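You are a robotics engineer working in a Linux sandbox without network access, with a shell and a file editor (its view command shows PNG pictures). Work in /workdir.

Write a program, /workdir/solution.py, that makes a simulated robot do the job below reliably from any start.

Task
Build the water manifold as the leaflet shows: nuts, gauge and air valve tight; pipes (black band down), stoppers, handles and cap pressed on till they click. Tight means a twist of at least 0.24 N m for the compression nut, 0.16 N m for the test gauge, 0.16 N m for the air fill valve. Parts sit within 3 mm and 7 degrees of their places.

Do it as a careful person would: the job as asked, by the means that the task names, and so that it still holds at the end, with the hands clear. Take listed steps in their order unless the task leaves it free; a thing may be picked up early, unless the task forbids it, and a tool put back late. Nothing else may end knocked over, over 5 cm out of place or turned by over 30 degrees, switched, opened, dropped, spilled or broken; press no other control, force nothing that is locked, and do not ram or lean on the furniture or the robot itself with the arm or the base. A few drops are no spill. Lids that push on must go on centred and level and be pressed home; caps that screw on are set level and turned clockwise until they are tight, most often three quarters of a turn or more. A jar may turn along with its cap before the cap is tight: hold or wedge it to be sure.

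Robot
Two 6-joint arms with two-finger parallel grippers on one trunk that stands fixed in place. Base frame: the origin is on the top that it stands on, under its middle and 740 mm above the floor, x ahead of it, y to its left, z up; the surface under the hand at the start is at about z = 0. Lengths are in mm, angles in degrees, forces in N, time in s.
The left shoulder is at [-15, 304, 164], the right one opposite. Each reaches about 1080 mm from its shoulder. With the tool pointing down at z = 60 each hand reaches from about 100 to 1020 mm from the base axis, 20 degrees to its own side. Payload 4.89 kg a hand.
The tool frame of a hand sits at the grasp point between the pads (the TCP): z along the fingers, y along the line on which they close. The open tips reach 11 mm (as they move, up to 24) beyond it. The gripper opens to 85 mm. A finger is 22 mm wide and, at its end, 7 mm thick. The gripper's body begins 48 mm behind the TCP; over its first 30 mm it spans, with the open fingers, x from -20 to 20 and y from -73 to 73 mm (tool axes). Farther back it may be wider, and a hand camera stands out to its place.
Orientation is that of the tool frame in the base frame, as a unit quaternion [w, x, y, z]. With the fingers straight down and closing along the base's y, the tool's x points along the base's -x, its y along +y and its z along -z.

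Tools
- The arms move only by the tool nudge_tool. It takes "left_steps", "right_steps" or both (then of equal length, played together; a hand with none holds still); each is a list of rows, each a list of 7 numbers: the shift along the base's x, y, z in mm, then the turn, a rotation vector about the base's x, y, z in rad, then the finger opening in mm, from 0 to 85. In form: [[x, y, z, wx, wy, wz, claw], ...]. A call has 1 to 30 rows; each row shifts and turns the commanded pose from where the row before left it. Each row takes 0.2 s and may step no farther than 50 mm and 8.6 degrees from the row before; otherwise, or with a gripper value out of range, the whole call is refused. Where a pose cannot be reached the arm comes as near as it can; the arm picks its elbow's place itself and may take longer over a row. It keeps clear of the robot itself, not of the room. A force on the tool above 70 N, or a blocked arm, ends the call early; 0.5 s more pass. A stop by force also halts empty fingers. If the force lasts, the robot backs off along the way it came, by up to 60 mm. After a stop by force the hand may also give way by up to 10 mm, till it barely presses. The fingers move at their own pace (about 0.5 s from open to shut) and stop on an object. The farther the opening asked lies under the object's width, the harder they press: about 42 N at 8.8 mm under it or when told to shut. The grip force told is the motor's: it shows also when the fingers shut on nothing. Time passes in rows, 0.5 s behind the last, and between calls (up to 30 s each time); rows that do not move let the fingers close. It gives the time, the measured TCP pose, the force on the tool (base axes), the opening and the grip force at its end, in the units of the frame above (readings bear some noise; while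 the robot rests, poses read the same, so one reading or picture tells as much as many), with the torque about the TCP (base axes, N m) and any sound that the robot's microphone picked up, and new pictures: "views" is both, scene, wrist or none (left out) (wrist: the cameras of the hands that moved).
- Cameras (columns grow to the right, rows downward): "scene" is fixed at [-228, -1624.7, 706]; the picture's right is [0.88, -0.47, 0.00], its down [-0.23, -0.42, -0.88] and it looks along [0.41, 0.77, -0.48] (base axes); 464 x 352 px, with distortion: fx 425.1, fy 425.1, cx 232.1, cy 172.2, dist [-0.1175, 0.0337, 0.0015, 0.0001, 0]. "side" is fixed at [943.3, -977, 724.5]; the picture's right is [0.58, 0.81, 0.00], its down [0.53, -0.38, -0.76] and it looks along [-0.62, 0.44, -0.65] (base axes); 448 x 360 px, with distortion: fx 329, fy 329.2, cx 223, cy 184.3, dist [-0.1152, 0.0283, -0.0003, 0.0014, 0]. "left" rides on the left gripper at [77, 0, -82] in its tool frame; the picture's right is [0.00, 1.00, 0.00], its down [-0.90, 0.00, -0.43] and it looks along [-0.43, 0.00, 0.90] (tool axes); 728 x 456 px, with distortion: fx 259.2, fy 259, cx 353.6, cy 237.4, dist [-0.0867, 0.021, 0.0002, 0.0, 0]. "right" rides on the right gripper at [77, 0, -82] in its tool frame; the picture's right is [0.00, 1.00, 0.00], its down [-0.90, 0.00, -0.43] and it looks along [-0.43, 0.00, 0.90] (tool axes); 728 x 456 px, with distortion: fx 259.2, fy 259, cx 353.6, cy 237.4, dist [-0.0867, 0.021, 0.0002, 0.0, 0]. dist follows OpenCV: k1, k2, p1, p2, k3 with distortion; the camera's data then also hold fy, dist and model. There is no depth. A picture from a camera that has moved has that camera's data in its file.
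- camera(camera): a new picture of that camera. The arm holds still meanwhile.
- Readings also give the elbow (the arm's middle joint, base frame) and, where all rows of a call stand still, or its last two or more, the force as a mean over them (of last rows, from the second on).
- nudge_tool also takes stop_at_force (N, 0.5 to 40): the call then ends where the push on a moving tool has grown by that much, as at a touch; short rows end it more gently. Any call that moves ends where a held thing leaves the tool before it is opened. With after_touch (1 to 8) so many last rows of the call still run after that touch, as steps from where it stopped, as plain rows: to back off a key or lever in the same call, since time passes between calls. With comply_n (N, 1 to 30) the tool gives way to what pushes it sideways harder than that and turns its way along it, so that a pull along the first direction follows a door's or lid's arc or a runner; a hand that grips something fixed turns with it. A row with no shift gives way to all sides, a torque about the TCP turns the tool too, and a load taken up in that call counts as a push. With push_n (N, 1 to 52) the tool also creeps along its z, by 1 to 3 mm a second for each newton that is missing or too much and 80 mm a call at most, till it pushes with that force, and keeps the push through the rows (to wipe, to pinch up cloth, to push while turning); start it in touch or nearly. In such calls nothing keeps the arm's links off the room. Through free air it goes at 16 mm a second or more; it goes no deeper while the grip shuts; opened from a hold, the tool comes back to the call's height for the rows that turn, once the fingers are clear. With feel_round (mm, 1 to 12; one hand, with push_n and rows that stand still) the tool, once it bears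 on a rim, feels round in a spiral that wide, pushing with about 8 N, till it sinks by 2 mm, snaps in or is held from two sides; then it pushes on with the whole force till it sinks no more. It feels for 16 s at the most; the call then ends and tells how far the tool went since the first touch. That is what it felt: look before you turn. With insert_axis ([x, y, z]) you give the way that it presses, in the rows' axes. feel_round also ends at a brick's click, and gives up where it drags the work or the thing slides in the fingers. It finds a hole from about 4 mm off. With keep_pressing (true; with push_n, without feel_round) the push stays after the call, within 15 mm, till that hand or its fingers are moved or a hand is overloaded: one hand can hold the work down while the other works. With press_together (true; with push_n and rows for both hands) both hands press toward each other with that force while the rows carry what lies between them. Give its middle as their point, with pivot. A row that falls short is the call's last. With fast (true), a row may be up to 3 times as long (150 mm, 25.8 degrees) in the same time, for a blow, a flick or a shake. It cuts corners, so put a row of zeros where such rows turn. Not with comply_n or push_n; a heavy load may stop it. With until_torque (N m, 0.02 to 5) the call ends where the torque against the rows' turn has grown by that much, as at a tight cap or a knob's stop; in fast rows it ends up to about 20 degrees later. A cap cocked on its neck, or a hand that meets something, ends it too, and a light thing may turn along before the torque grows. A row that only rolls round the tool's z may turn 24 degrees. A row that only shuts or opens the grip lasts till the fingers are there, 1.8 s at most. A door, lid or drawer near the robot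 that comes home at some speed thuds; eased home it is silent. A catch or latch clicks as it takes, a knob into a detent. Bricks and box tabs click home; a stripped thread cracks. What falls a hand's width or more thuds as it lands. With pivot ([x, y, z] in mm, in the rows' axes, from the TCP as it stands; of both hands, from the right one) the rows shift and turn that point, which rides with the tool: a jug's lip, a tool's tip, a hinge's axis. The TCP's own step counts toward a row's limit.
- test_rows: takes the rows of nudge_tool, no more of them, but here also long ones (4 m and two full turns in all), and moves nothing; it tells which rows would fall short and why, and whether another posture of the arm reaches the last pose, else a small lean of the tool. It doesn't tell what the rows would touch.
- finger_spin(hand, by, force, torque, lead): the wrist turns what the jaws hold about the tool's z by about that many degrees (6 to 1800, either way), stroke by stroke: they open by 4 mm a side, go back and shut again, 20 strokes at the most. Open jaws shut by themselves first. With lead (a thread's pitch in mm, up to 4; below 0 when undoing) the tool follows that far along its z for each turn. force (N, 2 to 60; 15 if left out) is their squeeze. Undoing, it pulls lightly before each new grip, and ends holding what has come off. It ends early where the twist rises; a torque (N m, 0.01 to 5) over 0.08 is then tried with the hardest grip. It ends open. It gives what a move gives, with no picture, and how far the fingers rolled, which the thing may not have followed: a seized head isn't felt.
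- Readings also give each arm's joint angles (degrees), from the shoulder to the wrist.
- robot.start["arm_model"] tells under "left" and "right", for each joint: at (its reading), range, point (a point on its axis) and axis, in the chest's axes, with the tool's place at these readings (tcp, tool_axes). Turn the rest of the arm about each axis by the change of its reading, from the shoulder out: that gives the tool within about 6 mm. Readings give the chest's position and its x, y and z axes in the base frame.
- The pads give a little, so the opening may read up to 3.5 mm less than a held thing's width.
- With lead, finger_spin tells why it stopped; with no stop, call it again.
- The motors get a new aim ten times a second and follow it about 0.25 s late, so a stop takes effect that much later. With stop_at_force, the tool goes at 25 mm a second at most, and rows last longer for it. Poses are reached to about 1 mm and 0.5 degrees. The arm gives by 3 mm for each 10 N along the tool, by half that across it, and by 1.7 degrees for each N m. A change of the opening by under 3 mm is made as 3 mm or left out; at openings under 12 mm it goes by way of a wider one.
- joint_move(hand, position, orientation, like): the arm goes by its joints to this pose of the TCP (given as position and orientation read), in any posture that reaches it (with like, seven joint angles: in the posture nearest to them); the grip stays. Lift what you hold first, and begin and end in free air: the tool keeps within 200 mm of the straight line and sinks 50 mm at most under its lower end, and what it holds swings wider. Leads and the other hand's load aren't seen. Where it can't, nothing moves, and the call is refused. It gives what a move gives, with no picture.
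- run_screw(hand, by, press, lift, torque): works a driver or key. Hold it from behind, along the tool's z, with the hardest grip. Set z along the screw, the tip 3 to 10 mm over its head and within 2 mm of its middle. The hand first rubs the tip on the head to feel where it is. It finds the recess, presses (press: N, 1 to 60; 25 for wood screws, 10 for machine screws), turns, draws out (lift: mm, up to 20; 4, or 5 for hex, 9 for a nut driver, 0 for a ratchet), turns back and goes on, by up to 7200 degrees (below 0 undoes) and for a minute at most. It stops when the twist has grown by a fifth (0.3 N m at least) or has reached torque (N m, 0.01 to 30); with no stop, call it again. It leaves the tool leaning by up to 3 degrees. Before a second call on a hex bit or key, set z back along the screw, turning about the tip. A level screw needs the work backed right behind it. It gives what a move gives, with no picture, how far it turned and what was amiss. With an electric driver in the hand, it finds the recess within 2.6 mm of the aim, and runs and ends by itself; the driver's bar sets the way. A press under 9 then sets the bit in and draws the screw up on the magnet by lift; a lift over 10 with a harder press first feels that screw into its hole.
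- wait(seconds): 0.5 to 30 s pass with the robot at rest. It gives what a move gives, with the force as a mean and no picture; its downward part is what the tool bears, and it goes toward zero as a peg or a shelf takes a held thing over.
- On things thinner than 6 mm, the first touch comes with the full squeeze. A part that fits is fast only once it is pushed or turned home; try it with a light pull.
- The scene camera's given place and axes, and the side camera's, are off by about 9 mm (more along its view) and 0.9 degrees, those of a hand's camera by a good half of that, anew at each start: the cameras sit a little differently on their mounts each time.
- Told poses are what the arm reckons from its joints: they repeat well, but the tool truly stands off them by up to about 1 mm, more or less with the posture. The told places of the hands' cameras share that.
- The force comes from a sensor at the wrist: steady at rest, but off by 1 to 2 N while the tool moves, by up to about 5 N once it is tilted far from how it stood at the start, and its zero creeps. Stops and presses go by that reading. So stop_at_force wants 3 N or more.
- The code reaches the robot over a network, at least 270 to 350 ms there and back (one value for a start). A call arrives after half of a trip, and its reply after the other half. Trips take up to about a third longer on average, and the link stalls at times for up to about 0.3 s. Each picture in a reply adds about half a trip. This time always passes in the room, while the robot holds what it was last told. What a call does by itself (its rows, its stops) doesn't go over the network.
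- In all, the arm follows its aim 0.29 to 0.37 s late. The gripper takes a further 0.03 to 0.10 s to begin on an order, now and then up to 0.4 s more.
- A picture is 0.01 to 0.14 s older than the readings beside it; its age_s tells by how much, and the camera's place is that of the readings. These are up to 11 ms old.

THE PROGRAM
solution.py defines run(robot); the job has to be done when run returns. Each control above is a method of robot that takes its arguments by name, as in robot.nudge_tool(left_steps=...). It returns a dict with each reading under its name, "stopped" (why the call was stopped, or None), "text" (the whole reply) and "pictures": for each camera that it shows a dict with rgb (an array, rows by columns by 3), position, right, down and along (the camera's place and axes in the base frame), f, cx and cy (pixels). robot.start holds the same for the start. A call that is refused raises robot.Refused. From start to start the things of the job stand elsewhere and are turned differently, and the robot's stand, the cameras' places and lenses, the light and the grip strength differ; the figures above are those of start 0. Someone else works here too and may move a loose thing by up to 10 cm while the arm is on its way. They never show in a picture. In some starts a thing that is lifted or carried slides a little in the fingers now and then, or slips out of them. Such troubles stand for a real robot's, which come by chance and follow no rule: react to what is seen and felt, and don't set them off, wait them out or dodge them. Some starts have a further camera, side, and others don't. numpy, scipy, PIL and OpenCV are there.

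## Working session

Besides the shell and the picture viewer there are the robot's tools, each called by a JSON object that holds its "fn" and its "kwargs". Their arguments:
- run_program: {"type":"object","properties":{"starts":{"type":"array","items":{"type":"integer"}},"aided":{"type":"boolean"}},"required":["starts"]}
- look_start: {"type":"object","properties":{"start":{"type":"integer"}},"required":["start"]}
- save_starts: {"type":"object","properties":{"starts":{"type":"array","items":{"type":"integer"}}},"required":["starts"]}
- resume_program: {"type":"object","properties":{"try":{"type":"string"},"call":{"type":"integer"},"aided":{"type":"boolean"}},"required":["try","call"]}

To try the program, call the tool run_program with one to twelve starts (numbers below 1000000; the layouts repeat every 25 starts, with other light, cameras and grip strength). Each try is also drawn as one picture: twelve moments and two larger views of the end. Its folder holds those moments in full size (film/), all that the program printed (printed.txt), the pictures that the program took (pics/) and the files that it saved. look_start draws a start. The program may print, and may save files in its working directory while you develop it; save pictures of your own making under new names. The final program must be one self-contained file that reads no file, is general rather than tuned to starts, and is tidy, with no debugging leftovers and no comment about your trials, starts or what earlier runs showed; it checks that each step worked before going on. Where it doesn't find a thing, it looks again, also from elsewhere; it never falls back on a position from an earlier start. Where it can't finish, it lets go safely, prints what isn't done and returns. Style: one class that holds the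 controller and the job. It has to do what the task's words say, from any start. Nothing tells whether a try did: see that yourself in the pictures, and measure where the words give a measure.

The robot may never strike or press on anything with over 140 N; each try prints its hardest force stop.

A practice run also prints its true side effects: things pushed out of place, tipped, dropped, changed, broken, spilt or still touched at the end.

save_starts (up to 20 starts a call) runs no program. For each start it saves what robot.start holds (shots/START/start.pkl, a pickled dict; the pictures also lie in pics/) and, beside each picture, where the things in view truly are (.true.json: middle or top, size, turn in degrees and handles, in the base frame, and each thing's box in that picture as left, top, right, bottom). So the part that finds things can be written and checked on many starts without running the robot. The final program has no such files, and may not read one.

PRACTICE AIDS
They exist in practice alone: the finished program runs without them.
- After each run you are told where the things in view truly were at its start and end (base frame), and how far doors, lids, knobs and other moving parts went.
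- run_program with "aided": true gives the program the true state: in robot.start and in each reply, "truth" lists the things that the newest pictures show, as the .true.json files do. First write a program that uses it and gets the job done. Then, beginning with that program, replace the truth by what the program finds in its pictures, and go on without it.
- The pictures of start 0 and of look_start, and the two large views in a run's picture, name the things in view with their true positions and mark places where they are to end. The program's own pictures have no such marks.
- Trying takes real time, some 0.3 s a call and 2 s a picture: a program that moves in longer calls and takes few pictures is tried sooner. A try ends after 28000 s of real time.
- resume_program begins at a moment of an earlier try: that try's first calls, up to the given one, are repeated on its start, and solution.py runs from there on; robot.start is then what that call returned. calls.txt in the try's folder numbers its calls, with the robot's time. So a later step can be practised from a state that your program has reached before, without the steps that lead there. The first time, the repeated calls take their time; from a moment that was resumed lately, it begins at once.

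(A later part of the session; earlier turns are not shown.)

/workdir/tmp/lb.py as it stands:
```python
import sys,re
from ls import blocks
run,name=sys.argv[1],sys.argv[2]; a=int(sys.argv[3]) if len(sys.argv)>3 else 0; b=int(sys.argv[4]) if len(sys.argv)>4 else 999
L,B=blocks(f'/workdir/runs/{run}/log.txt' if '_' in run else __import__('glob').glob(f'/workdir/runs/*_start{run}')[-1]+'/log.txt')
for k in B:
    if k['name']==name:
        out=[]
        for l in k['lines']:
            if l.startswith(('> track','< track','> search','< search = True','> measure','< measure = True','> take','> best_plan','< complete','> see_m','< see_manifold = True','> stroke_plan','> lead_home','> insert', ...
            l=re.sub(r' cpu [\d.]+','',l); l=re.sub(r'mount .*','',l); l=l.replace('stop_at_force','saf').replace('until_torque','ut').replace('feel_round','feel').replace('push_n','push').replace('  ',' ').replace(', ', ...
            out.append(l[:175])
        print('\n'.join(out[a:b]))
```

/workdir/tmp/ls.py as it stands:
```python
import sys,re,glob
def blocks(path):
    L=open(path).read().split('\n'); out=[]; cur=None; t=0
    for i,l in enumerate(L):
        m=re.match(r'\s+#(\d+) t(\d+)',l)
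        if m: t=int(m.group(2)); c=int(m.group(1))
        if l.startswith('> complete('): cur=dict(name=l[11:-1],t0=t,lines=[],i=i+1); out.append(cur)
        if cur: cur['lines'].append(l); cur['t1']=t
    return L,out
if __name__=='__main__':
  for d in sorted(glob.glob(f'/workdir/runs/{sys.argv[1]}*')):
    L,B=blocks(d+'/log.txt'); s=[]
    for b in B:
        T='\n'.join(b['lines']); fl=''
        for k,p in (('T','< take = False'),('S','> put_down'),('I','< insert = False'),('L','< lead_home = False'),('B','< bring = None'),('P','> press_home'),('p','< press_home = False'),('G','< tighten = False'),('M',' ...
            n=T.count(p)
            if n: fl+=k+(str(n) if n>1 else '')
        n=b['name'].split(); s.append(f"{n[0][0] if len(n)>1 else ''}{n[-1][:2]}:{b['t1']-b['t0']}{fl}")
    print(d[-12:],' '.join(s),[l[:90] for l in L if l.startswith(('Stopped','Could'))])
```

```bash
cd /workdir/tmp; export OMP_NUM_THREADS=1; python ls.py 021 2>&1 | cut -c1-260 | head -120
```

```text
021_start345 wpi:42F rpi:46PF2 bpi:30F wri:32F rri:29 bri:34F wnu:257 rnu:195T bnu:170 wst:31F2 rst:79SF2 bst:55SF wha:61SF2 rha:59SF2 bha:176S2kF va:163F ca:40F ga:157F []
021_start348 wpi:40PF3 rpi:40PF2 bpi:33F2 wri:31F rri:30F bri:28 wnu:241 rnu:145 bnu:189T wst:49F rst:31F bst:54SF wha:55SF rha:57SNF bha:61SF va:137MF ca:27F ga:149F []
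021_start349 wpi:53PF2 rpi:44PF2 bpi:32F wri:34F rri:30 bri:32 wnu:266F rnu:157 bnu:153 wst:59SF2 rst:62SF bst:57SF2 wha:62SF rha:62SF bha:59SF2 va:780SGF ['Stopped: no valve is to be found. Not done: valve, cap, gauge.']
021_start362 wpi:44F rpi:30F bpi:28F2 wri:34F rri:30F bri:32 wnu:255 rnu:145 bnu:165F wst:28F rst:53SF bst:48SF3 wha:32F2 rha:33F bha:118S2F2 va:168SF ca:27F ga:138F []
021_start363 wpi:29F2 rpi:26F2 bpi:29F2 wri:29 rri:27 bri:63TR wnu:237 rnu:142 bnu:157 wst:34F2 rst:75SF2 bst:77SF2 wha:56SF rha:150S2kF2 bha:139S2kF3 va:153SF ca:28F ga:137F []
021_start367 wpi:37F rpi:33F bpi:41PF3 wri:26 rri:29 bri:39F wnu:254 rnu:156 bnu:162 wst:32F2 rst:34F bst:63SNF2 wha:35F rha:72SF2 bha:148S2kF2 va:152F ca:29F2 ga:141F []
021_start378 wpi:32F2 rpi:46PF3 bpi:47PF3 wri:31F rri:38F bri:38F wnu:257 rnu:152F bnu:172 wst:37F2 rst:34F2 bst:53SF2 wha:56SF rha:58SF3 bha:181S2kF2 va:129F ca:28F ga:151F []
021_start383 wpi:34F2 rpi:27F bpi:32F2 wri:31 rri:35F bri:28 wnu:260 rnu:145 bnu:182F wst:31F rst:56F2 bst:73SF wha:59SF3 rha:95TSMF3 bha:53MF2 va:285T2S2IBFm ca:26F ga:134F []
021_start390 wpi:39PF3 rpi:33F2 bpi:42PF3 wri:34F rri:28 bri:37F wnu:236 rnu:172F bnu:148 wst:28F2 rst:51SF2 bst:53SF3 wha:104TS2F3 rha:180S2kF2 bha:134S2kF2 va:184SF ca:27F2 ga:135F []
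021_start403 wpi:30F rpi:25F bpi:30F2 wri:28 rri:37F bri:37F wnu:246 rnu:155F bnu:158 wst:75IBF rst:33F bst:62SF wha:41F2 rha:58SF3 bha:177S2kF2 va:123TF ca:27F ga:135F []
021_start405 wpi:42PF3 rpi:42PF3 bpi:28F2 wri:30 rri:32F bri:34 wnu:296TF rnu:157 bnu:174 wst:32F2 rst:31F2 bst:64SF3 wha:77SRF3 rha:61SF2 bha:72SF2 va:169SF ca:28F2 ga:150F []
021_start407 wpi:39PF3 rpi:27F2 bpi:35F2 wri:33 rri:32 bri:37F wnu:252 rnu:153 bnu:163 wst:36F2 rst:35F2 bst:67SMF3 wha:54SF2 rha:130S4F6 bha:67TF2 va:165SF ca:31F ga:132F []
```

```bash
cd /workdir/tmp; export OMP_NUM_THREADS=1; python lb.py 349 valve 2>&1 | cut -c1-240 | head -150; ls ../runs/021_start349 | head -30
```

```text
< best_plan = plan right direct=False cost=8.6 w=(23.2 27) brass valve lying [137.4 -24.8] dir -103 r211 s1.33 tool [140.1 -12.9 28.1] y77 t35 rest [140.3 77.1 13.3 y-150.0] l
  #465 t1225 r 18r g40 [147.4 20.9 77.2] y77 t35 39.4 F [0.0 -1.4 -0.9] Tz -0.03
  #466 picture
 measured brass valve lying [138.4 -25. ] dir -103 r181 s1.21
  #467 t1227 r 1r g40 [147.3 14.7 68.8] y77 t35 39.4 F [0.0 -0.9 -0.5] Tz -0.02
  #468 t1230 r 11r g40 saf=8 [140.6 -12.1 27.8] y77 t35 39.4 F [0.2 -0.9 -0.7] Tz -0.03
  #469 t1232 r 1r g0 [140.5 -12.1 27.9] y77 t35 27.2 F [-0.1 -0.5 -0.1] Tz -0.02
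  #470 t1233 r 2r g0 [140.3 -12.4 52.8] y77 t35 27.2 F [-0.1 -1.1 -2.0] Tz -0.01
> put_down([140.3 77.1 13.3 y-150.0])
  #471 t1239 r 21r g0 [136.7 83.9 74.5] y-60 t35 26.9 F [1.6 0.0 -1.7] Tz 0.11
  #472 t1240 r 1r g0 [135.6 83.9 39.9] y-60 t35 26.9 F [1.6 -0.2 -1.5] Tz 0.09
  #473 t1242 r 6r g0 saf=3.5 [136.4 84.4 29.2] y-60 t35 26.9 F [1.3 0.0 -1.3] Tz 0.07
  #474 t1244 r 2r g40 [136.1 83.8 74.6] y-60 t35 40.5 F [1.6 -0.2 -1.8] Tz 0.07
< best_plan = plan right direct=True cost=9.1 w=(23.2 27) brass valve lying [130. 95.] dir 120 r300 s1.30 tool [128.6 97.5 26.8] y-60 t-45
  #475 t1250 r 14r g40 [107.4 134.8 69.3] y-60 t-45 40.5 F [0.0 -1.3 -1.4] Tz 0.08
  #476 picture
 measured brass valve lying [129.9 95.5] dir 119 r300 s1.30
  #477 t1252 r 1r g40 [111.2 129.5 62.4] y-62 t-45 40.5 F [-0.4 -0.8 -0.9] Tz 0.1
  #478 t1254 r 1r g40 [111.8 128.6 62.5] y-62 t-45 40.5 F [-1.0 -0.9 -0.9] Tz 0.14
  #479 t1257 r 10r g40 saf=8 [128.7 97.4 27.3] y-62 t-45 40.5 F [-0.7 -0.6 -0.9] Tz 0.11
  #480 t1258 r 1r g0 [128.7 97.5 27.4] y-62 t-45 27.2 F [-0.7 -0.7 -0.5] Tz 0.13
  #481 t1260 r 2r g0 [128.7 97.6 52.6] y-62 t-45 27.2 F [-0.5 -1.5 -2.0] Tz 0.12
  #482 t1265 r 19r g0 [309.6 160.7 130.8] y0 t45 27.2 F [1.0 -1.2 -1.3] Tz -0.14
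  #483 picture
 manifold [283.4 29.3 0.0 y-89.6] 
  #484 t1267 r 1r g0 [309.1 159.1 96.4] y0 t45 27.2 F [1.0 -1.6 -1.4] Tz -0.17
< bring = [309.2 159.5 86.0 y-179.6]
  #485 t1269 r 8r g0 saf=4 [309.8 159.3 88.0] y0 t45 27.2 F [1.6 -1.5 -2.0] Tz -0.16 STOP stopped in row 7 (right hand): the force on the tool changed by as much as was asked;
  #486 t1285 r 1r g0 push=8 feel=3 [309.2 151.0 82.9] y2 t46 26.9 F [-0.5 9.6 12.3] Tz -0.24
< lead_home = True
  #487 t1287 r 3r g34 [308.6 156.2 125.7] y1 t45 33.7 F [1.1 -1.4 -1.5] Tz -0.17
< insert = True
> tighten(valve)
< stroke_plan = strokes right t20 centre 90.0 sweep 180
  #488 t1292 r 16r g33 [294.7 193.3 160.5] y89 t20 33.7 F [-0.1 -1.2 -0.8] Tz -0.02
  #489 picture
 manifold [283.0 32.6 0.0 y-89.6] 
  #490 t1294 r 1r g33 [294.5 190.1 141.2] y89 t20 33.7 F [0.1 -0.8 -0.6] Tz -0.01
  #491 t1297 r 12r g33 saf=8 [294.8 169.3 84.9] y89 t20 33.7 F [-0.1 -0.7 -0.7] Tz -0.01
  #492 t1301 r 12r g33 [285.1 160.9 84.6] y-181 t20 34.7 F [-7.6 -8.4 0.6] Tz -0.3
  #493 t1303 r 24r g18 ut=0.24 [287.3 165.0 85.2] y-190 t20 18.0 F [-0.5 0.7 -1.0] Tz 0.05 STOP stopped in row 3 (right hand): the held thing left the tool; the commanded pose
  #494 t1307 r 14r g33 [294.4 196.4 160.1] y-270 t20 33.3 F [0.0 -1.1 -1.5] Tz -0.01
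< tighten = False
> examine(valve [142. 75. 12.])
  #495 t1311 r 13r g85 [159.5 74.6 136.5] y-0 t-15 85.3 F [1.2 0.3 -1.2] Tz -0.02
  #496 picture
  #497 t1318 r 16r g85 [133.5 89.6 136.6] y-240 t-15 85.3 F [1.6 -0.8 -1.5] Tz 0.0
  #498 picture
  #499 t1323 r 12r g85 [127.1 65.4 135.9] y-150 t-15 85.3 F [0.8 -0.8 -1.2] Tz -0.05
  #500 picture
< examine = False
  #501 t1333 r 27r g85 [172.1 74.4 254.6] y-0 t-0 85.3 F [0.7 -0.4 -1.7] Tz -0.01
  #502 picture
> examine(valve [246. 270. 12.])
  #503 t1336 r 6r g85 [264.1 269.9 136.4] y-0 t-15 85.3 F [0.3 -0.1 -1.1] Tz -0.01
  #504 picture
  #505 t1341 r 16r g85 [238.5 285.2 136.9] y-240 t-15 85.3 F [1.6 -0.3 -1.5] Tz 0.02
  #506 picture
  #507 t1346 r 12r g85 [231.7 261.4 136.5] y-150 t-15 85.3 F [0.8 0.0 -0.9] Tz -0.03
  #508 picture
< examine = False
> examine(valve [390. 172. 12.])
  #509 t1355 r 27r g85 [407.6 172.1 136.5] y-0 t-15 85.3 F [0.3 0.2 -1.3] Tz -0.01
  #510 picture
  #511 t1360 r 16r g85 [381.6 187.2 136.5] y-240 t-15 85.3 F [1.3 -0.3 -2.1] Tz 0.01
  #512 picture
  #513 t1369 r 30r g85 [365.6 129.7 207.8] y-120 t-0 85.3 F [0.8 -0.1 -1.5] Tz -0.03
  #514 t1370 r 3r g85 [365.8 128.9 128.2] y-120 t-0 85.3 F [0.7 -0.4 -0.9] Tz -0.02
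  #515 picture
< examine = False
  #516 t1378 r 18r g85 [159.3 22.5 254.8] y-0 t-0 85.3 F [0.9 -0.3 -0.8] Tz 0.0
  #517 picture
  #518 t1381 r 5r g85 [159.7 223.5 254.2] y-0 t-0 85.3 F [0.8 -0.8 -1.3] Tz -0.02
  #519 picture
> examine(valve [393. 131. 12.])
  #520 t1384 r 7r g85 [410.7 130.2 136.9] y-0 t-15 85.3 F [0.6 0.1 -1.2] Tz -0.02
  #521 picture
  #522 t1389 r 15r g85 [368.3 173.1 127.4] y-240 t0 85.3 F [1.2 -0.8 -1.1] Tz -0.03
  #523 picture
  #524 t1398 r 30r g85 [384.3 115.0 196.2] y-120 t-15 85.3 F [0.4 -0.5 -1.6] Tz -0.06
  #525 t1399 r 3r g85 [384.4 115.4 137.0] y-120 t-15 85.3 F [0.5 -0.4 -0.8] Tz -0.03
  #526 picture
< examine = False
  #527 t1406 r 18r g85 [337.9 112.5 254.6] y-0 t0 85.3 F [0.7 -0.8 -0.9] Tz 0.0
  #528 picture
  #529 t1409 r 4r g85 [319.7 -66.5 254.5] y-0 t0 85.3 F [1.0 -0.2 -1.5] Tz -0.01
  #530 picture
> examine(valve [319. 318. 12.])
  #531 t1413 r 10r g85 [336.3 318.5 136.9] y-0 t-15 85.3 F [0.7 -0.4 -1.6] Tz 0.01
  #532 picture
  #533 t1418 r 16r g85 [310.2 333.3 136.9] y-240 t-15 85.3 F [1.7 -0.6 -1.6] Tz 0.03
  #534 picture
  #535 t1423 r 12r g85 [304.5 309.9 136.7] y-150 t-15 85.3 F [0.6 -0.2 -1.3] Tz -0.03
  #536 picture
< examine = False
> examine(valve [352. 227. 12.])
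  #537 t1432 r 27r g85 [369.7 226.9 137.1] y0 t-15 85.3 F [0.5 0.1 -1.8] Tz -0.01
  #538 picture
  #539 t1437 r 16r g85 [343.3 241.9 136.5] y-240 t-15 85.3 F [1.3 -0.5 -1.7] Tz 0.01
  #540 picture
  #541 t1442 r 12r g85 [336.9 218.2 136.7] y-150 t-15 85.3 F [0.9 -0.4 -1.0] Tz -0.05
  #542 picture
< examine = False
  #543 t1451 r 27r g85 [159.5 -196.7 254.8] y-0 t0 85.3 F [1.0 -0.3 -1.1] Tz 0.0
  #544 picture
  #545 t1455 r 9r g85 [449.1 23.4 254.3] y-0 t0 85.3 F [0.2 -0.8 -1.2] Tz -0.01
  #546 picture
> examine(valve [312. 368. 12.])
  #547 t1459 r 9r g85 [329.1 367.6 136.7] y-0 t-15 85.3 F [1.2 -0.8 -1.8] Tz 0.03
  #548 picture
  #549 t1464 r 16r g85 [302.9 383.2 137.0] y-240 t-15 85.3 F [1.5 0.1 -1.7] Tz 0.04
  #550 picture
  #551 t1469 r 12r g85 [296.1 359.4 137.0] y-150 t-15 85.3 F [0.3 -0.5 -1.2] Tz -0.04
  #552 picture
< examine = False
  #553 t1479 r 27r g85 [449.1 223.0 254.5] y-0 t0 85.3 F [1.4 -0.3 -1.5] Tz -0.01
  #554 picture
> examine(valve [754. 280. 12.])
< examine = False
  #555 t1483 r 6r g85 [228.6 345.7 229.3] y-30 t20 85.3 F [1.2 -0.5 -1.4] Tz -0.03
  #556 picture
  #557 t1488 r 14r g85 [448.8 -197.1 254.7] y-0 t0 85.3 F [1.0 -0.3 -1.3] Tz -0.01
  #558 picture
  #559 t1493 r 14r g85 [386.8 384.8 253.3] y30 t-15 85.3 F [0.8 -0.6 -1.5] Tz 0.02
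  #560 picture
  #561 t1501 r 23r g85 [244.9 -416.2 229.0] y-0 t20 85.3 F [0.9 -0.6 -0.7] Tz -0.04
  #562 picture
  #563 t1504 r 5r g85 [449.5 -416.0 255.0] y0 t0 85.3 F [0.6 -0.3 -1.4] Tz -0.02
  #564 picture
< search = False
  #565 t1510 r 16r g85 [126.7 101.1 254.2] y-240 t0 85.3 F [0.9 -0.2 -1.3] Tz -0.02
  #566 picture
> examine(valve [373. 185. 12.])
  #567 t1515 r 15r g85 [391.2 185.2 137.8] y-0 t-15 85.3 F [0.1 -0.3 -1.7] Tz 0.0
  #568 picture
  #569 t1520 r 16r g85 [365.8 200.5 137.8] y-240 t-15 85.3 F [1.5 -0.5 -1.9] Tz 0.03
  #570 picture
  #571 t1525 r 12r g85 [358.1 176.3 136.5] y-150 t-15 85.3 F [0.0 -0.2 -1.4] Tz -0.02
  #572 picture
< examine = False
  #573 t1532 r 15r g85 [114.8 48.7 253.9] y-240 t0 85.3 F [0.4 0.2 -1.2] Tz -0.01
  #574 picture
  #575 t1535 r 4r g85 [148.6 190.9 252.8] y-240 t-15 85.3 F [0.8 -0.7 -1.8] Tz -0.01
  #576 picture
  #577 t1538 r 4r g85 [292.9 138.5 253.9] y-240 t-0 85.3 F [-0.1 -0.1 -1.7] Tz -0.02
  #578 picture
  #579 t1541 r 4r g85 [275.5 -41.3 253.9] y-240 t-0 85.3 F [0.3 0.0 -1.4] Tz -0.01
  #580 picture
  #581 t1544 r 5r g85 [115.1 -171.5 254.0] y-240 t-0 85.3 F [0.9 -0.1 -1.5] Tz -0.01
  #582 picture
calls.txt
end.pkl
film
film.png
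log.txt
pics
printed.txt
solution.py
state_104.pkl
state_118.pkl
state_231.pkl
state_274.pkl
state_317.pkl
state_341.pkl
state_366.pkl
state_389.pkl
state_40.pkl
state_415.pkl
state_440.pkl
state_464.pkl
state_62.pkl
state_76.pkl
state_90.pkl
survey.pkl
tape.pkl
```

View /workdir/runs/021_start349/film.png

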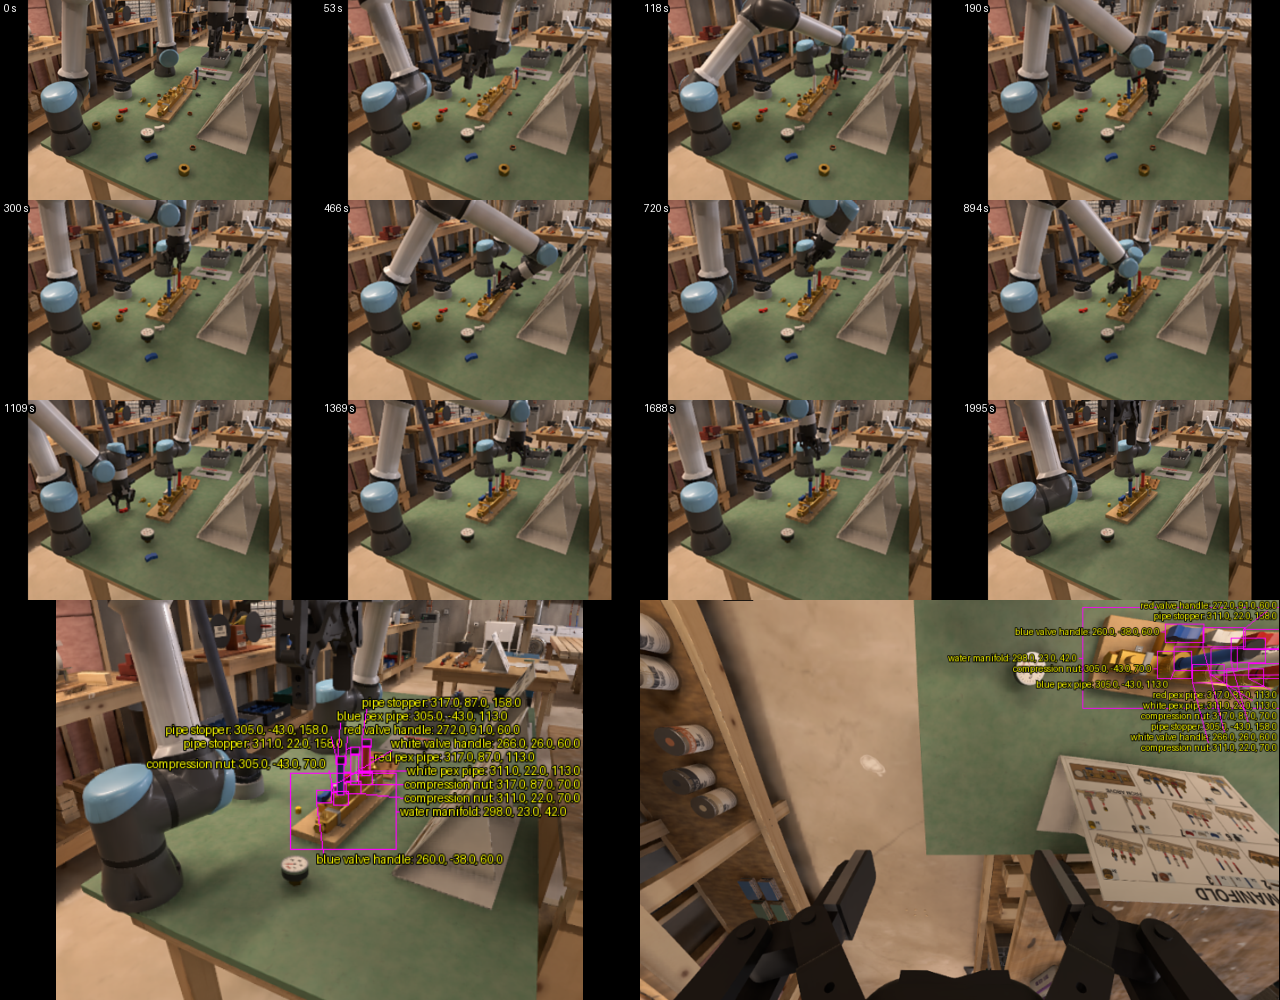

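```bash
cd /workdir; ls runs/021_start349/pics | sed -n '1,400p' | tr '\n' ' ' | tail -c 3500; echo; sed -n 480,500p runs/021_start349/calls.txt | cut -c1-300; grep -n "def " src/p2.py | cut -c1-140
```

```text
.json 534_right.png 541_right.json 541_right.png 547_right.json 547_right.png 555_right.json 555_right.png 557_right.json 557_right.png 559_right.json 559_right.png 561_right.json 561_right.png 563_right.json 563_right.png 565_right.json 565_right.png 567_right.json 567_right.png 569_right.json 569_right.png 571_right.json 571_right.png 575_right.json 575_right.png 577_right.json 577_right.png 579_right.json 579_right.png 581_right.json 581_right.png 583_right.json 583_right.png 586_right.json 586_right.png 588_right.json 588_right.png 590_right.json 590_right.png 592_right.json 592_right.png 594_right.json 594_right.png 596_right.json 596_right.png 598_right.json 598_right.png 600_right.json 600_right.png 603_right.json 603_right.png 605_right.json 605_right.png 607_right.json 607_right.png 609_right.json 609_right.png 611_right.json 611_right.png 613_right.json 613_right.png 615_right.json 615_right.png 617_right.json 617_right.png 619_right.json 619_right.png 621_right.json 621_right.png 623_right.json 623_right.png 625_right.json 625_right.png 627_right.json 627_right.png 629_right.json 629_right.png 632_right.json 632_right.png 634_right.json 634_right.png 636_right.json 636_right.png 638_right.json 638_right.png 640_right.json 640_right.png 642_right.json 642_right.png 644_right.json 644_right.png 646_right.json 646_right.png 648_right.json 648_right.png 650_right.json 650_right.png 652_right.json 652_right.png 654_right.json 654_right.png 656_right.json 656_right.png 658_right.json 658_right.png 661_right.json 661_right.png 664_right.json 664_right.png 666_right.json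 666_right.png 668_right.json 668_right.png 670_right.json 670_right.png 672_right.json 672_right.png 674_right.json 674_right.png 676_right.json 676_right.png 678_right.json 678_right.png 681_right.json 681_right.png 683_right.json 683_right.png 685_right.json 685_right.png 688_right.json 688_right.png 690_right.json 690_right.png 693_right.json 693_right.png 696_right.json 696_right.png 698_right.json 698_right.png 700_right.json 700_right.png 702_right.json 702_right.png 704_right.json 704_right.png 706_right.json 706_right.png 708_right.json 708_right.png 710_right.json 710_right.png 712_right.json 712_right.png 714_right.json 714_right.png 716_right.json 716_right.png 718_right.json 718_right.png 720_right.json 720_right.png 723_right.json 723_right.png 725_right.json 725_right.png 727_right.json 727_right.png 730_right.json 730_right.png 732_right.json 732_right.png 734_right.json 734_right.png 736_right.json 736_right.png 738_right.json 738_right.png 740_right.json 740_right.png 743_right.json 743_right.png 745_right.json 745_right.png 747_right.json 747_right.png 749_right.json 749_right.png 751_right.json 751_right.png 753_right.json 753_right.png 755_right.json 755_right.png 757_right.json 757_right.png 759_right.json 759_right.png 761_right.json 761_right.png 764_right.json 764_right.png 767_right.json 767_right.png 769_right.json 769_right.png 771_right.json 771_right.png 773_right.json 773_right.png 775_right.json 775_right.png 777_right.json 777_right.png 779_right.json 779_right.png 781_right.json 781_right.png 783_right.json 783_right.png 785_right.json 785_right.png 787_right.json 787_right.png 789_right.json 789_right.png 791_right.json 791_right.png 793_right.json 793_right.png 795_right.json 795_right.png 797_right.json 797_right.png 800_right.json 800_right.png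 802_right.json 802_right.png 804_right.json 804_right.png 806_right.json 806_right.png 
480 1258.2 s nudge_tool
481 1259.6 s nudge_tool
482 1265.0 s nudge_tool
483 1265.4 s camera
484 1267.2 s nudge_tool
485 1269.3 s nudge_tool
486 1284.8 s nudge_tool
487 1286.7 s nudge_tool
488 1291.6 s nudge_tool
489 1292.1 s camera
490 1293.8 s nudge_tool
491 1297.3 s nudge_tool
492 1300.8 s nudge_tool
493 1302.6 s nudge_tool
494 1306.7 s nudge_tool
495 1310.8 s nudge_tool
496 1311.1 s camera
497 1318.1 s nudge_tool
498 1318.4 s camera
499 1322.6 s nudge_tool
500 1323.0 s camera
3:def carried(tools, spheres):
8:def joined(*groups):
12:def apart(a, b):
18:def gap_to(point, part):
22:def foot_blocks(arm):
40:def pinch(centre, height, tilt, width, tall=False):
51:def grasps(part, cramped):
78:def rough_grasps(part):
99:def tilt_for(hold):
104:def make_site(kind, tone, x, y, entry, seat, *narrows):
123:def job_sites():
134:def tones_for(site):
138:def suits(part, site):
145:    def __init__(self, robot):
163:    def measured(self, arm):
167:    def links(self, arm):
170:    def sensed(self, what):
173:    def play(self, rows, **options):
180:    def follow(self, tools, gap=None, last_gap=None, step=STEP, **options):
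208:    def grip(self, gap):
211:    def push(self, force, **options):
217:    def align(self, tool):
225:    def holds(self, width):
230:    def mounted(self):
233:    def boards(self):
237:    def obstacles(self, ignore=()):
253:    def reachable(self, arm, tools):
262:    def rooms(self, arm, tools, gap, load=None, ignore=(), planning=True):
291:    def clearance(self, arm, tools, gap, load=None, ignore=(), planning=True):
300:    def leg(self, a, b, fineness=1):
308:    def route(self, goal, gap, margin, scatter):
328:        def free(i, j):
335:        def length(i, j):
354:    def travel(self, goal, gap=None):
374:    def back_out(self, way):
383:    def park(self):
390:    def use(self, arm):
401:    def picture(self):
412:    def look_at(self, target, distance, yaw=None, tilt=0, farther=()):
430:    def effort(self, arm, joints):
434:    def chart(self, view):
441:    def outline_unknown(self):
449:    def manifold_model(self):
457:    def rack_model(self):
462:    def racked(self):
465:    def track(self, view, model, frame):
476:    def overview(self):
490:    def place_easel(self):
496:    def calibrate(self):
502:        def place(values, view):
505:        def misses(values):
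530:    def correct(self, views):
536:    def place_rack(self, views):
558:    def move_rack(self, found):
563:    def knows(self, part):
566:    def forget(self, part):
569:    def lose(self, part):
573:    def fixtures(self, view, boards=True):
584:    def notice(self, view, target=None):
612:    def clues(self, view, site):
624:    def examine(self, site, place):
641:    def viewpoints(self):
650:    def on_mat(self, place):
654:    def search(self, satisfied, rounds, site=None):
680:    def wanted(self, site):
684:    def candidates(self, site):
688:    def all_found(self):
691:    def survey(self):
712:    def see_manifold(self):
730:    def rated(self, arm, tools, paths, gap, ignore=(), need=SNUG):
739:    def standoff(self, part):
742:    def lift(self, part):
745:    def headroom(self, kind):
749:    def ways_off(self, part, tools):
754:    def picks(self, arm, part, group):
758:    def entry_poses(self, site, hold):
767:    def placings(self, arm, site, hold, need=SNUG):
778:    def switching(self, arm):
781:    def direct_plan(self, parts, site, known):
799:    def open_spots(self, part):
813:    def put_downs(self, arm, part, hold, opening, spots):
838:    def staging_plan(self, parts, site, known, stages):
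860:    def clearing_plan(self, part):
875:    def plan(self, parts, site, known, stages):
880:    def best_plan(self, site):
890:    def crowding(self, frame):
895:    def clearing_shift(self):
905:    def stroke_plan(self, site):
929:    def stroke_poses(self, site, tilt, yaws):
935:    def measure(self, part):
952:    def final_grasp(self, plan):
966:    def take(self, plan):
991:    def still_held(self):
997:    def put_down(self, wanted=None):
1019:    def foot_height(self):
1022:    def bring(self, site):
1042:    def sink(self, height, step, force):
1047:    def lead_home(self, site, feel):
1067:    def caught(self, tool):
1076:    def insert(self, site):
1097:    def press_home(self, site):
1101:        def poses(tilt):
1105:        def above(tools):
1130:    def swing(self, site, angle, rate, gap, torque, feed=0.0):
1142:    def strain(self, site, sweep):
1154:    def reach_thread(self, site):
1169:    def tighten(self, site):
1175:        def arc(first, last):
1207:    def make_room(self):
1215:        def behind(tools):
1242:    def find(self, site):
1257:    def choose(self, site):
1267:    def fetch(self, site):
1286:    def complete(self, site):
1299:    def withdraw(self):
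1309:    def build(self):
1322:def run(robot):
```

```bash
cd /workdir; sed -n 960,1322p src/p2.py
```

```text
        tools = np.concatenate([other.tools for other in grasps(part, self.cramped) if other.width == group.width])
        distance, angle = apart(tools, plan.tool)
        best = np.argmin(distance + angle)
        room = self.clearance(self.arm, [tools[best], *self.ways_off(part, tools[best])], group.opening, ignore=[part])
        return tools[best] if distance[best] < 12 and angle[best] < 14 and room.min() > 1 else None

    def take(self, plan):
        """Picks the part up as planned; False if that came to nothing."""
        arm, part, group = self.arm, plan.part, plan.group
        if not self.travel(backed(plan.tool, self.standoff(part)), group.opening):
            return False
        tool, start = self.final_grasp(plan), arm.command
        if tool is None:
            return False
        if self.align(backed(tool, self.standoff(part) - 10)):
            self.follow([tool], step=5, stop_at_force=8)
        if apart(self.measured(arm), tool)[0] < 2.5:
            self.grip(0)
            if self.holds(group.width):
                hold = inv(self.measured(arm)) @ part.pose
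                hold[1, 3] -= apply(hold, KINDS[part.kind].height / 2 * UP)[1]
                arm.load = Record(part=part, hold=hold, width=group.width, opening=group.opening)
                self.forget(part)
                self.follow([shifted(tool, self.lift(part))], step=20)
                return self.still_held()
        self.follow([start], group.opening)
        arm.shunned.append(tool)
        self.notice(self.picture(), part)
        part.sure = part.racked
        return False

    def still_held(self):
        arm = self.arm
        if not self.holds(arm.load.width):
            self.last_loss, arm.load = arm.command[:3, 3].copy(), None
        return arm.load is not None

    def put_down(self, wanted=None):
        """Sets the held part on an open spot of the mat, as near as may be to the wanted pose."""
        arm, load = self.arm, self.arm.load
        spots = self.open_spots(load.part)
        if wanted is not None:
            spots.append(apply(wanted, KINDS[load.part.kind].height / 2 * UP) * [1, 1, 0])
        options = self.put_downs(arm, load.part, load.hold, load.opening, spots)
        if wanted is not None:
            options.sort(key=lambda option: sum(apart(option[2], wanted)))
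        for _, tool, frame in options[:4]:
            arrived = self.travel(shifted(tool, 45 * UP))
            if not self.still_held():
                return
            if arrived and self.follow([shifted(tool, 10 * UP)]):
                self.follow([shifted(tool, -1 * UP)], step=2, stop_at_force=3.5)
                self.follow([shifted(tool, self.headroom(load.part.kind) * UP)], load.opening)
                part, arm.load = make_part(load.part.kind, load.part.tone, frame), None
                part.sure = wanted is not None and not load.part.stray
                self.loose.append(part)
                return
        raise RuntimeError(f"there is no room to set the {load.part.kind} down")

    def foot_height(self):
        return (self.measured(self.arm) @ self.arm.load.hold)[2, 3]

    def bring(self, site):
        """Holds the part just over its place and returns the tool's pose at the mouth, or None."""
        arm, checked = self.arm, False
        for _ in range(4):
            options = self.placings(arm, site, arm.load.hold, 1)
            arrived = options and self.travel(shifted(options[0][1], 45 * UP))
            if not options or not self.still_held():
                return None
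            if not arrived:
                continue
            if checked or self.see_manifold():
                tools = self.entry_poses(site, arm.load.hold)
                distance, angle = apart(tools, options[0][1])
                if distance[angle.argmin()] < 8:
                    tool = tools[angle.argmin()]
                    return tool if self.align(shifted(tool, 10 * UP)) and self.still_held() else None
            else:
                checked = True
        return None

    def sink(self, height, step, force):
        """Lowers the held part's foot to a height, till it meets this force; tells whether it got there."""
        drop = (self.arm.command @ self.arm.load.hold)[2, 3] - height
        return drop < 0 or self.follow([shifted(self.arm.command, -drop * UP)], step=step, stop_at_force=force)

    def lead_home(self, site, feel):
        """Leads the part from over its mouth down to its seat; tells whether it went in."""
        clicks, sleeve, width = self.clicks, site.kind in ("ring", "nut"), self.arm.load.width
        for depth in site.narrows:
            self.sink(site.entry - depth - 3 if sleeve else site.seat - 2, 2, 4)
            if self.foot_height() > site.entry - depth and self.holds(width):
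                self.push(8, feel_round=feel)
            if not self.holds(width):
                return self.foot_height() < site.entry - 2
            if self.foot_height() > site.entry - depth:
                return self.clicks > clicks
        if sleeve:
            self.sink(site.seat, 5, 8)
            return self.foot_height() < site.entry - 35 or not self.holds(width)
        deepest = shifted(self.arm.command, -13 * UP)
        if site.kind not in THREADS and self.follow([deepest], step=2, stop_at_force=36):
            self.arm.command = deepest
            self.follow([self.measured(self.arm)])
        return self.clicks > clicks or self.foot_height() < site.seat + 3

    def caught(self, tool):
        """Draws the part gently up from its place; if it holds on there, it is eased back."""
        start = self.arm.command
        self.follow([shifted(start, 1.5 * UP)])
        if self.follow([shifted(tool, 14 * UP)], step=4, stop_at_force=6) or not self.holds(self.arm.load.width):
            return False
        self.follow([start], step=3, stop_at_force=12)
        return True

    def insert(self, site):
        """Puts the held part into its place and lets go; False if it was set down or lost instead."""
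        arm, load = self.arm, self.arm.load
        for feel in (3, 5):
            tool = self.bring(site)
            if tool is None:
                break
            clicks = self.clicks
            if self.lead_home(site, feel) or self.caught(tool):
                height = {"ring": 68, "nut": THREADS["nut"].loose}.get(site.kind, site.seat)
                site.part, site.turned, arm.load = load.part, 0.0, None
                site.part.pose, site.part.home = pose([site.x, site.y, height]), self.clicks > clicks
                self.follow([shifted(tool, self.headroom(site.kind) * UP)], round(load.width[1] + 7))
                return True
            self.follow([shifted(tool, 45 * UP)])
            if not self.still_held():
                return False
        if arm.load:
            self.put_down()
        return False

    def press_home(self, site):
        """Presses on the part with the shut fingers; tells whether it then sits on its seat."""
        top = site.seat + {"handle": 16.5}.get(site.kind, KINDS[site.kind].height)

        def poses(tilt):
            axis = apply(self.manifold, [site.x, site.y, 0])
            return spun(pinch(axis, top, tilt, 0), axis, heading(self.manifold[:, 0]) + np.arange(0, 360, 30))

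        def above(tools):
            return [shifted(tools, 55 * UP)]

        beneath = [other.part for other in self.sites if (other.x, other.y) == (site.x, site.y)]
        options = [(cost + self.switching(arm) + abs(tilt) / 5, arm, tilt, tool)
                   for arm in self.arms for tilt in (0, 20, -20, 35, -35)
                   for cost, tool in self.rated(arm, poses(tilt), above, 0, beneath)[:1]]
        for _, arm, tilt, tool in sorted(options, key=lambda option: option[0])[:3]:
            self.use(arm)
            if not self.travel(shifted(tool, 55 * UP), 0) or not self.see_manifold():
                continue
            tools, clicks = poses(tilt), self.clicks
            tool = tools[apart(tools, tool)[1].argmin()]
            self.align(shifted(tool, 20 * UP))
            touched = not self.follow([shifted(tool, -4 * UP)], step=3, stop_at_force=5)
            if touched:
                self.push(52)
            home = touched and (self.clicks > clicks or self.measured(arm)[2, 3] < tool[2, 3] + 1.2)
            self.follow([shifted(tool, 55 * UP)])
            if not touched:
                self.last_loss, site.part = tool[:3, 3], None
            if home or not touched:
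                return home
        return False

    def swing(self, site, angle, rate, gap, torque, feed=0.0):
        """Shuts the fingers to the gap and turns clockwise about the thread's axis; returns how far."""
        arm, count = self.arm, int(np.ceil(angle / rate))
        start, axis = self.measured(arm), apply(self.manifold, [site.x, site.y, site.part.pose[2, 3] + 10])
        rows = [[0] * 6 + [gap]] * (gap != arm.gap)
        rows += [[0, 0, -feed / count, 0, 0, -np.radians(angle) / count, gap]] * count
        if self.play(rows, pivot=(axis - start[:3, 3]).tolist(), until_torque=torque):
            arm.command = self.measured(arm)
            return max(0.0, (heading(start[:, 1]) - heading(arm.command[:, 1]) + 90) % 360 - 90)
        arm.command = shifted(spun(start, axis, [-angle])[0], -feed * UP)
        return angle

    def strain(self, site, sweep):
        """A slow stroke with the hardest grip; returns how far it went and the twist that it met."""
        limit, idle, angle = THREADS[site.kind].tight, self.sensed("torque")[2], 0.0
        self.grip(0)
        while True:
            felt = self.sensed("torque")[2] - idle
            if angle > sweep - 1 or (angle > 60 and felt < 0.15) or not self.holds(KINDS[site.kind].width):
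                return angle, min(felt, 0.9 * limit)
            angle += self.swing(site, min(sweep - angle, 35), 1.2, 0, max(limit - max(felt, 0), 0.2))
            if self.reading["stopped"]:
                return angle, limit * ("torque grew" in self.reading["stopped"])

    def reach_thread(self, site):
        """Brings a hand before the part and measures the manifold; returns the plan of the strokes or None."""
        checked = False
        for _ in range(4):
            plan = self.stroke_plan(site)
            if plan is None:
                self.cramped = min(self.cramped + 1, 2)
                continue
            self.use(plan.arm)
            if self.travel(backed(self.stroke_poses(site, plan.tilt, [plan.centre])[0], 80), plan.gap):
                if checked or self.see_manifold():
                    return plan
                checked = True
        return None

    def tighten(self, site):
        """Screws the part down stroke by stroke, and at last slowly against its stop."""
        thread, width, plan = THREADS[site.kind], KINDS[site.kind].width, self.reach_thread(site)
        if plan is None:
            return False

        def arc(first, last):
            """Tool poses between two angles from the beginning of the stroke."""
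            angles = np.linspace(last, first, int(abs(last - first) / (STEP_ANGLE - 0.4)) + 1, endpoint=False)
            tools = self.stroke_poses(site, plan.tilt, plan.centre + plan.sweep / 2 - angles[::-1])
            return list(shifted(tools, (site.part.pose[2, 3] - thread.loose) * UP))

        at, felt, missing = plan.sweep / 2, 0.0, False
        gate = arc(at, at)[0]
        arrived = self.align(backed(gate, 60)) and self.follow([gate], step=5, stop_at_force=8)
        while arrived and felt < thread.tight and site.turned < 4000 and self.follow(arc(at, 0), plan.gap):
            if felt > 0.15:
                at, felt = self.strain(site, plan.sweep)
            else:
                feed = plan.sweep * thread.travel / 1200
                at = self.swing(site, plan.sweep, 8, round(width[0] - 5), thread.snug, feed)
                felt = thread.snug * bool(self.reading["stopped"])
            if not self.holds(width):
                missing = not site.turned
                break
            site.turned += max(at, 5)
            site.part.pose[2, 3] = thread.loose - thread.travel * min(site.turned / 1200, 1)
            if self.reading["stopped"]:
                self.grip(plan.gap)
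                self.arm.command = self.measured(self.arm)
        self.follow(arc(at, plan.sweep / 2) * arrived + [backed(gate, 80)], plan.gap)
        if missing:
            self.last_loss, site.part = gate[:3, 3], None
        if felt >= thread.tight and site.turned < 500 and not site.jammed:
            site.jammed = True
            return False
        return felt >= thread.tight

    def make_room(self):
        """Slides the manifold away from a shoulder that would brush the mounted parts as it turns.

        It is held by its bar between the outlets and eased up, so that it drags less."""
        holds = np.array([pose([x, BAR_Y, 0], yaw) @ pinch((0, 0), 33, tilt, BAR_WIDTH, True)
                          for x in (-32.5, 32.5) for yaw in (0, 180) for tilt in (0, 20, -20)])
        gap = BAR_WIDTH + 16

        def behind(tools):
            return [backed(tools, distance) for distance in (15, 30, 50, 80)]

        for _ in range(3):
            shift, planned = self.clearing_shift(), self.manifold
            options = [(cost + self.switching(arm), arm, tool) for arm in self.arms if shift is not None
                       for cost, tool in self.rated(arm, planned @ holds, behind, gap)[:1]]
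            if not options:
                return
            _, arm, tool = min(options, key=lambda option: option[0])
            self.use(arm)
            seen = self.travel(backed(tool, 80), gap) and self.see_manifold()
            if not seen or apart(planned, self.manifold)[0] > 6:
                continue
            tool, held = self.manifold @ inv(planned) @ tool, False
            if self.align(backed(tool, 60)) and self.follow([tool], step=5, stop_at_force=8):
                self.grip(0)
                held = self.holds((BAR_WIDTH, BAR_WIDTH))
            if held:
                eased = shifted(tool, 6 * UP)
                self.follow([eased, shifted(eased, shift), shifted(tool, shift)], step=3, stop_at_force=40)
                self.manifold = shifted(self.manifold, (self.measured(arm) - tool)[:3, 3] * [1, 1, 0])
            self.follow([backed(arm.command, 80)], gap)
            self.see_manifold()
            if held:
                return

    def find(self, site):
        """Makes sure that a part for the site is known and how it lies; False while that takes more looking."""
        if self.last_loss is not self.sought:
            self.search(lambda: len(self.candidates(site)) == self.wanted(site), 1, site)
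            self.sought = self.last_loss
        if not self.search(lambda: bool(self.candidates(site)), 3, site):
            raise RuntimeError(f"no {site.name} is to be found")
        for part in self.candidates(site):
            if not part.sure and self.knows(part):
                if not self.examine(site, middle(part)) and part.examined:
                    self.lose(part)
                part.sure = True
        parts = self.candidates(site)
        return bool(parts) and all(part.sure for part in parts)

    def choose(self, site):
        """The next move toward a site: strays are cleared first, and a part's neighbours if nothing else helps."""
        parts = sorted(self.candidates(site), key=lambda part: not part.stray)
        plan = self.clearing_plan(parts[0]) if parts[0].stray else self.best_plan(site)
        if plan or self.cramped < 2:
            return plan
        around = [part for part in self.loose if not part.racked and gap_to(middle(part), parts[0]) < FAR]
        around.sort(key=lambda part: gap_to(middle(part), parts[0]))
        return next(filter(None, map(self.clearing_plan, around)), None)

    def fetch(self, site):
        """Takes a part for the site and either mounts it or sets it down in a better place."""
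        if not self.find(site):
            return
        plan = self.choose(site)
        if plan is None:
            if self.cramped == 2:
                self.search(lambda: False, 1)
                for part in self.candidates(site):
                    part.sure = part.racked
            self.cramped = min(self.cramped + 1, 2)
            return
        self.use(plan.arm)
        if self.take(plan):
            if plan.rest is None:
                self.insert(site)
            else:
                self.put_down(plan.rest)

    def complete(self, site):
        """Mounts the part of one site and makes it fast."""
        self.cramped = 0
        for _ in range(18):
            if not site.part:
                self.fetch(site)
            elif site.kind in THREADS:
                if self.tighten(site):
                    return
            elif site.kind == "ring" or site.part.home or self.press_home(site):
                return
        raise RuntimeError(f"the {site.name} could not be made fast")

    def withdraw(self):
        """Sets down what is still held and takes the hands clear."""
        try:
            if self.arm.load:
                self.put_down()
            if not self.travel(shifted(self.arm.command, 150 * UP)):
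                self.park()
        except (RuntimeError, self.robot.Refused) as trouble:
            print(f"Could not withdraw: {trouble}.")

    def build(self):
        waiting = list(self.sites)
        try:
            self.survey()
            self.make_room()
            while waiting:
                self.complete(waiting[0])
                print(f"Done: {waiting.pop(0).name}.")
        except (RuntimeError, self.robot.Refused) as trouble:
            print(f"Stopped: {trouble}. Not done: {', '.join(site.name for site in waiting)}.")
        self.withdraw()


def run(robot):
```

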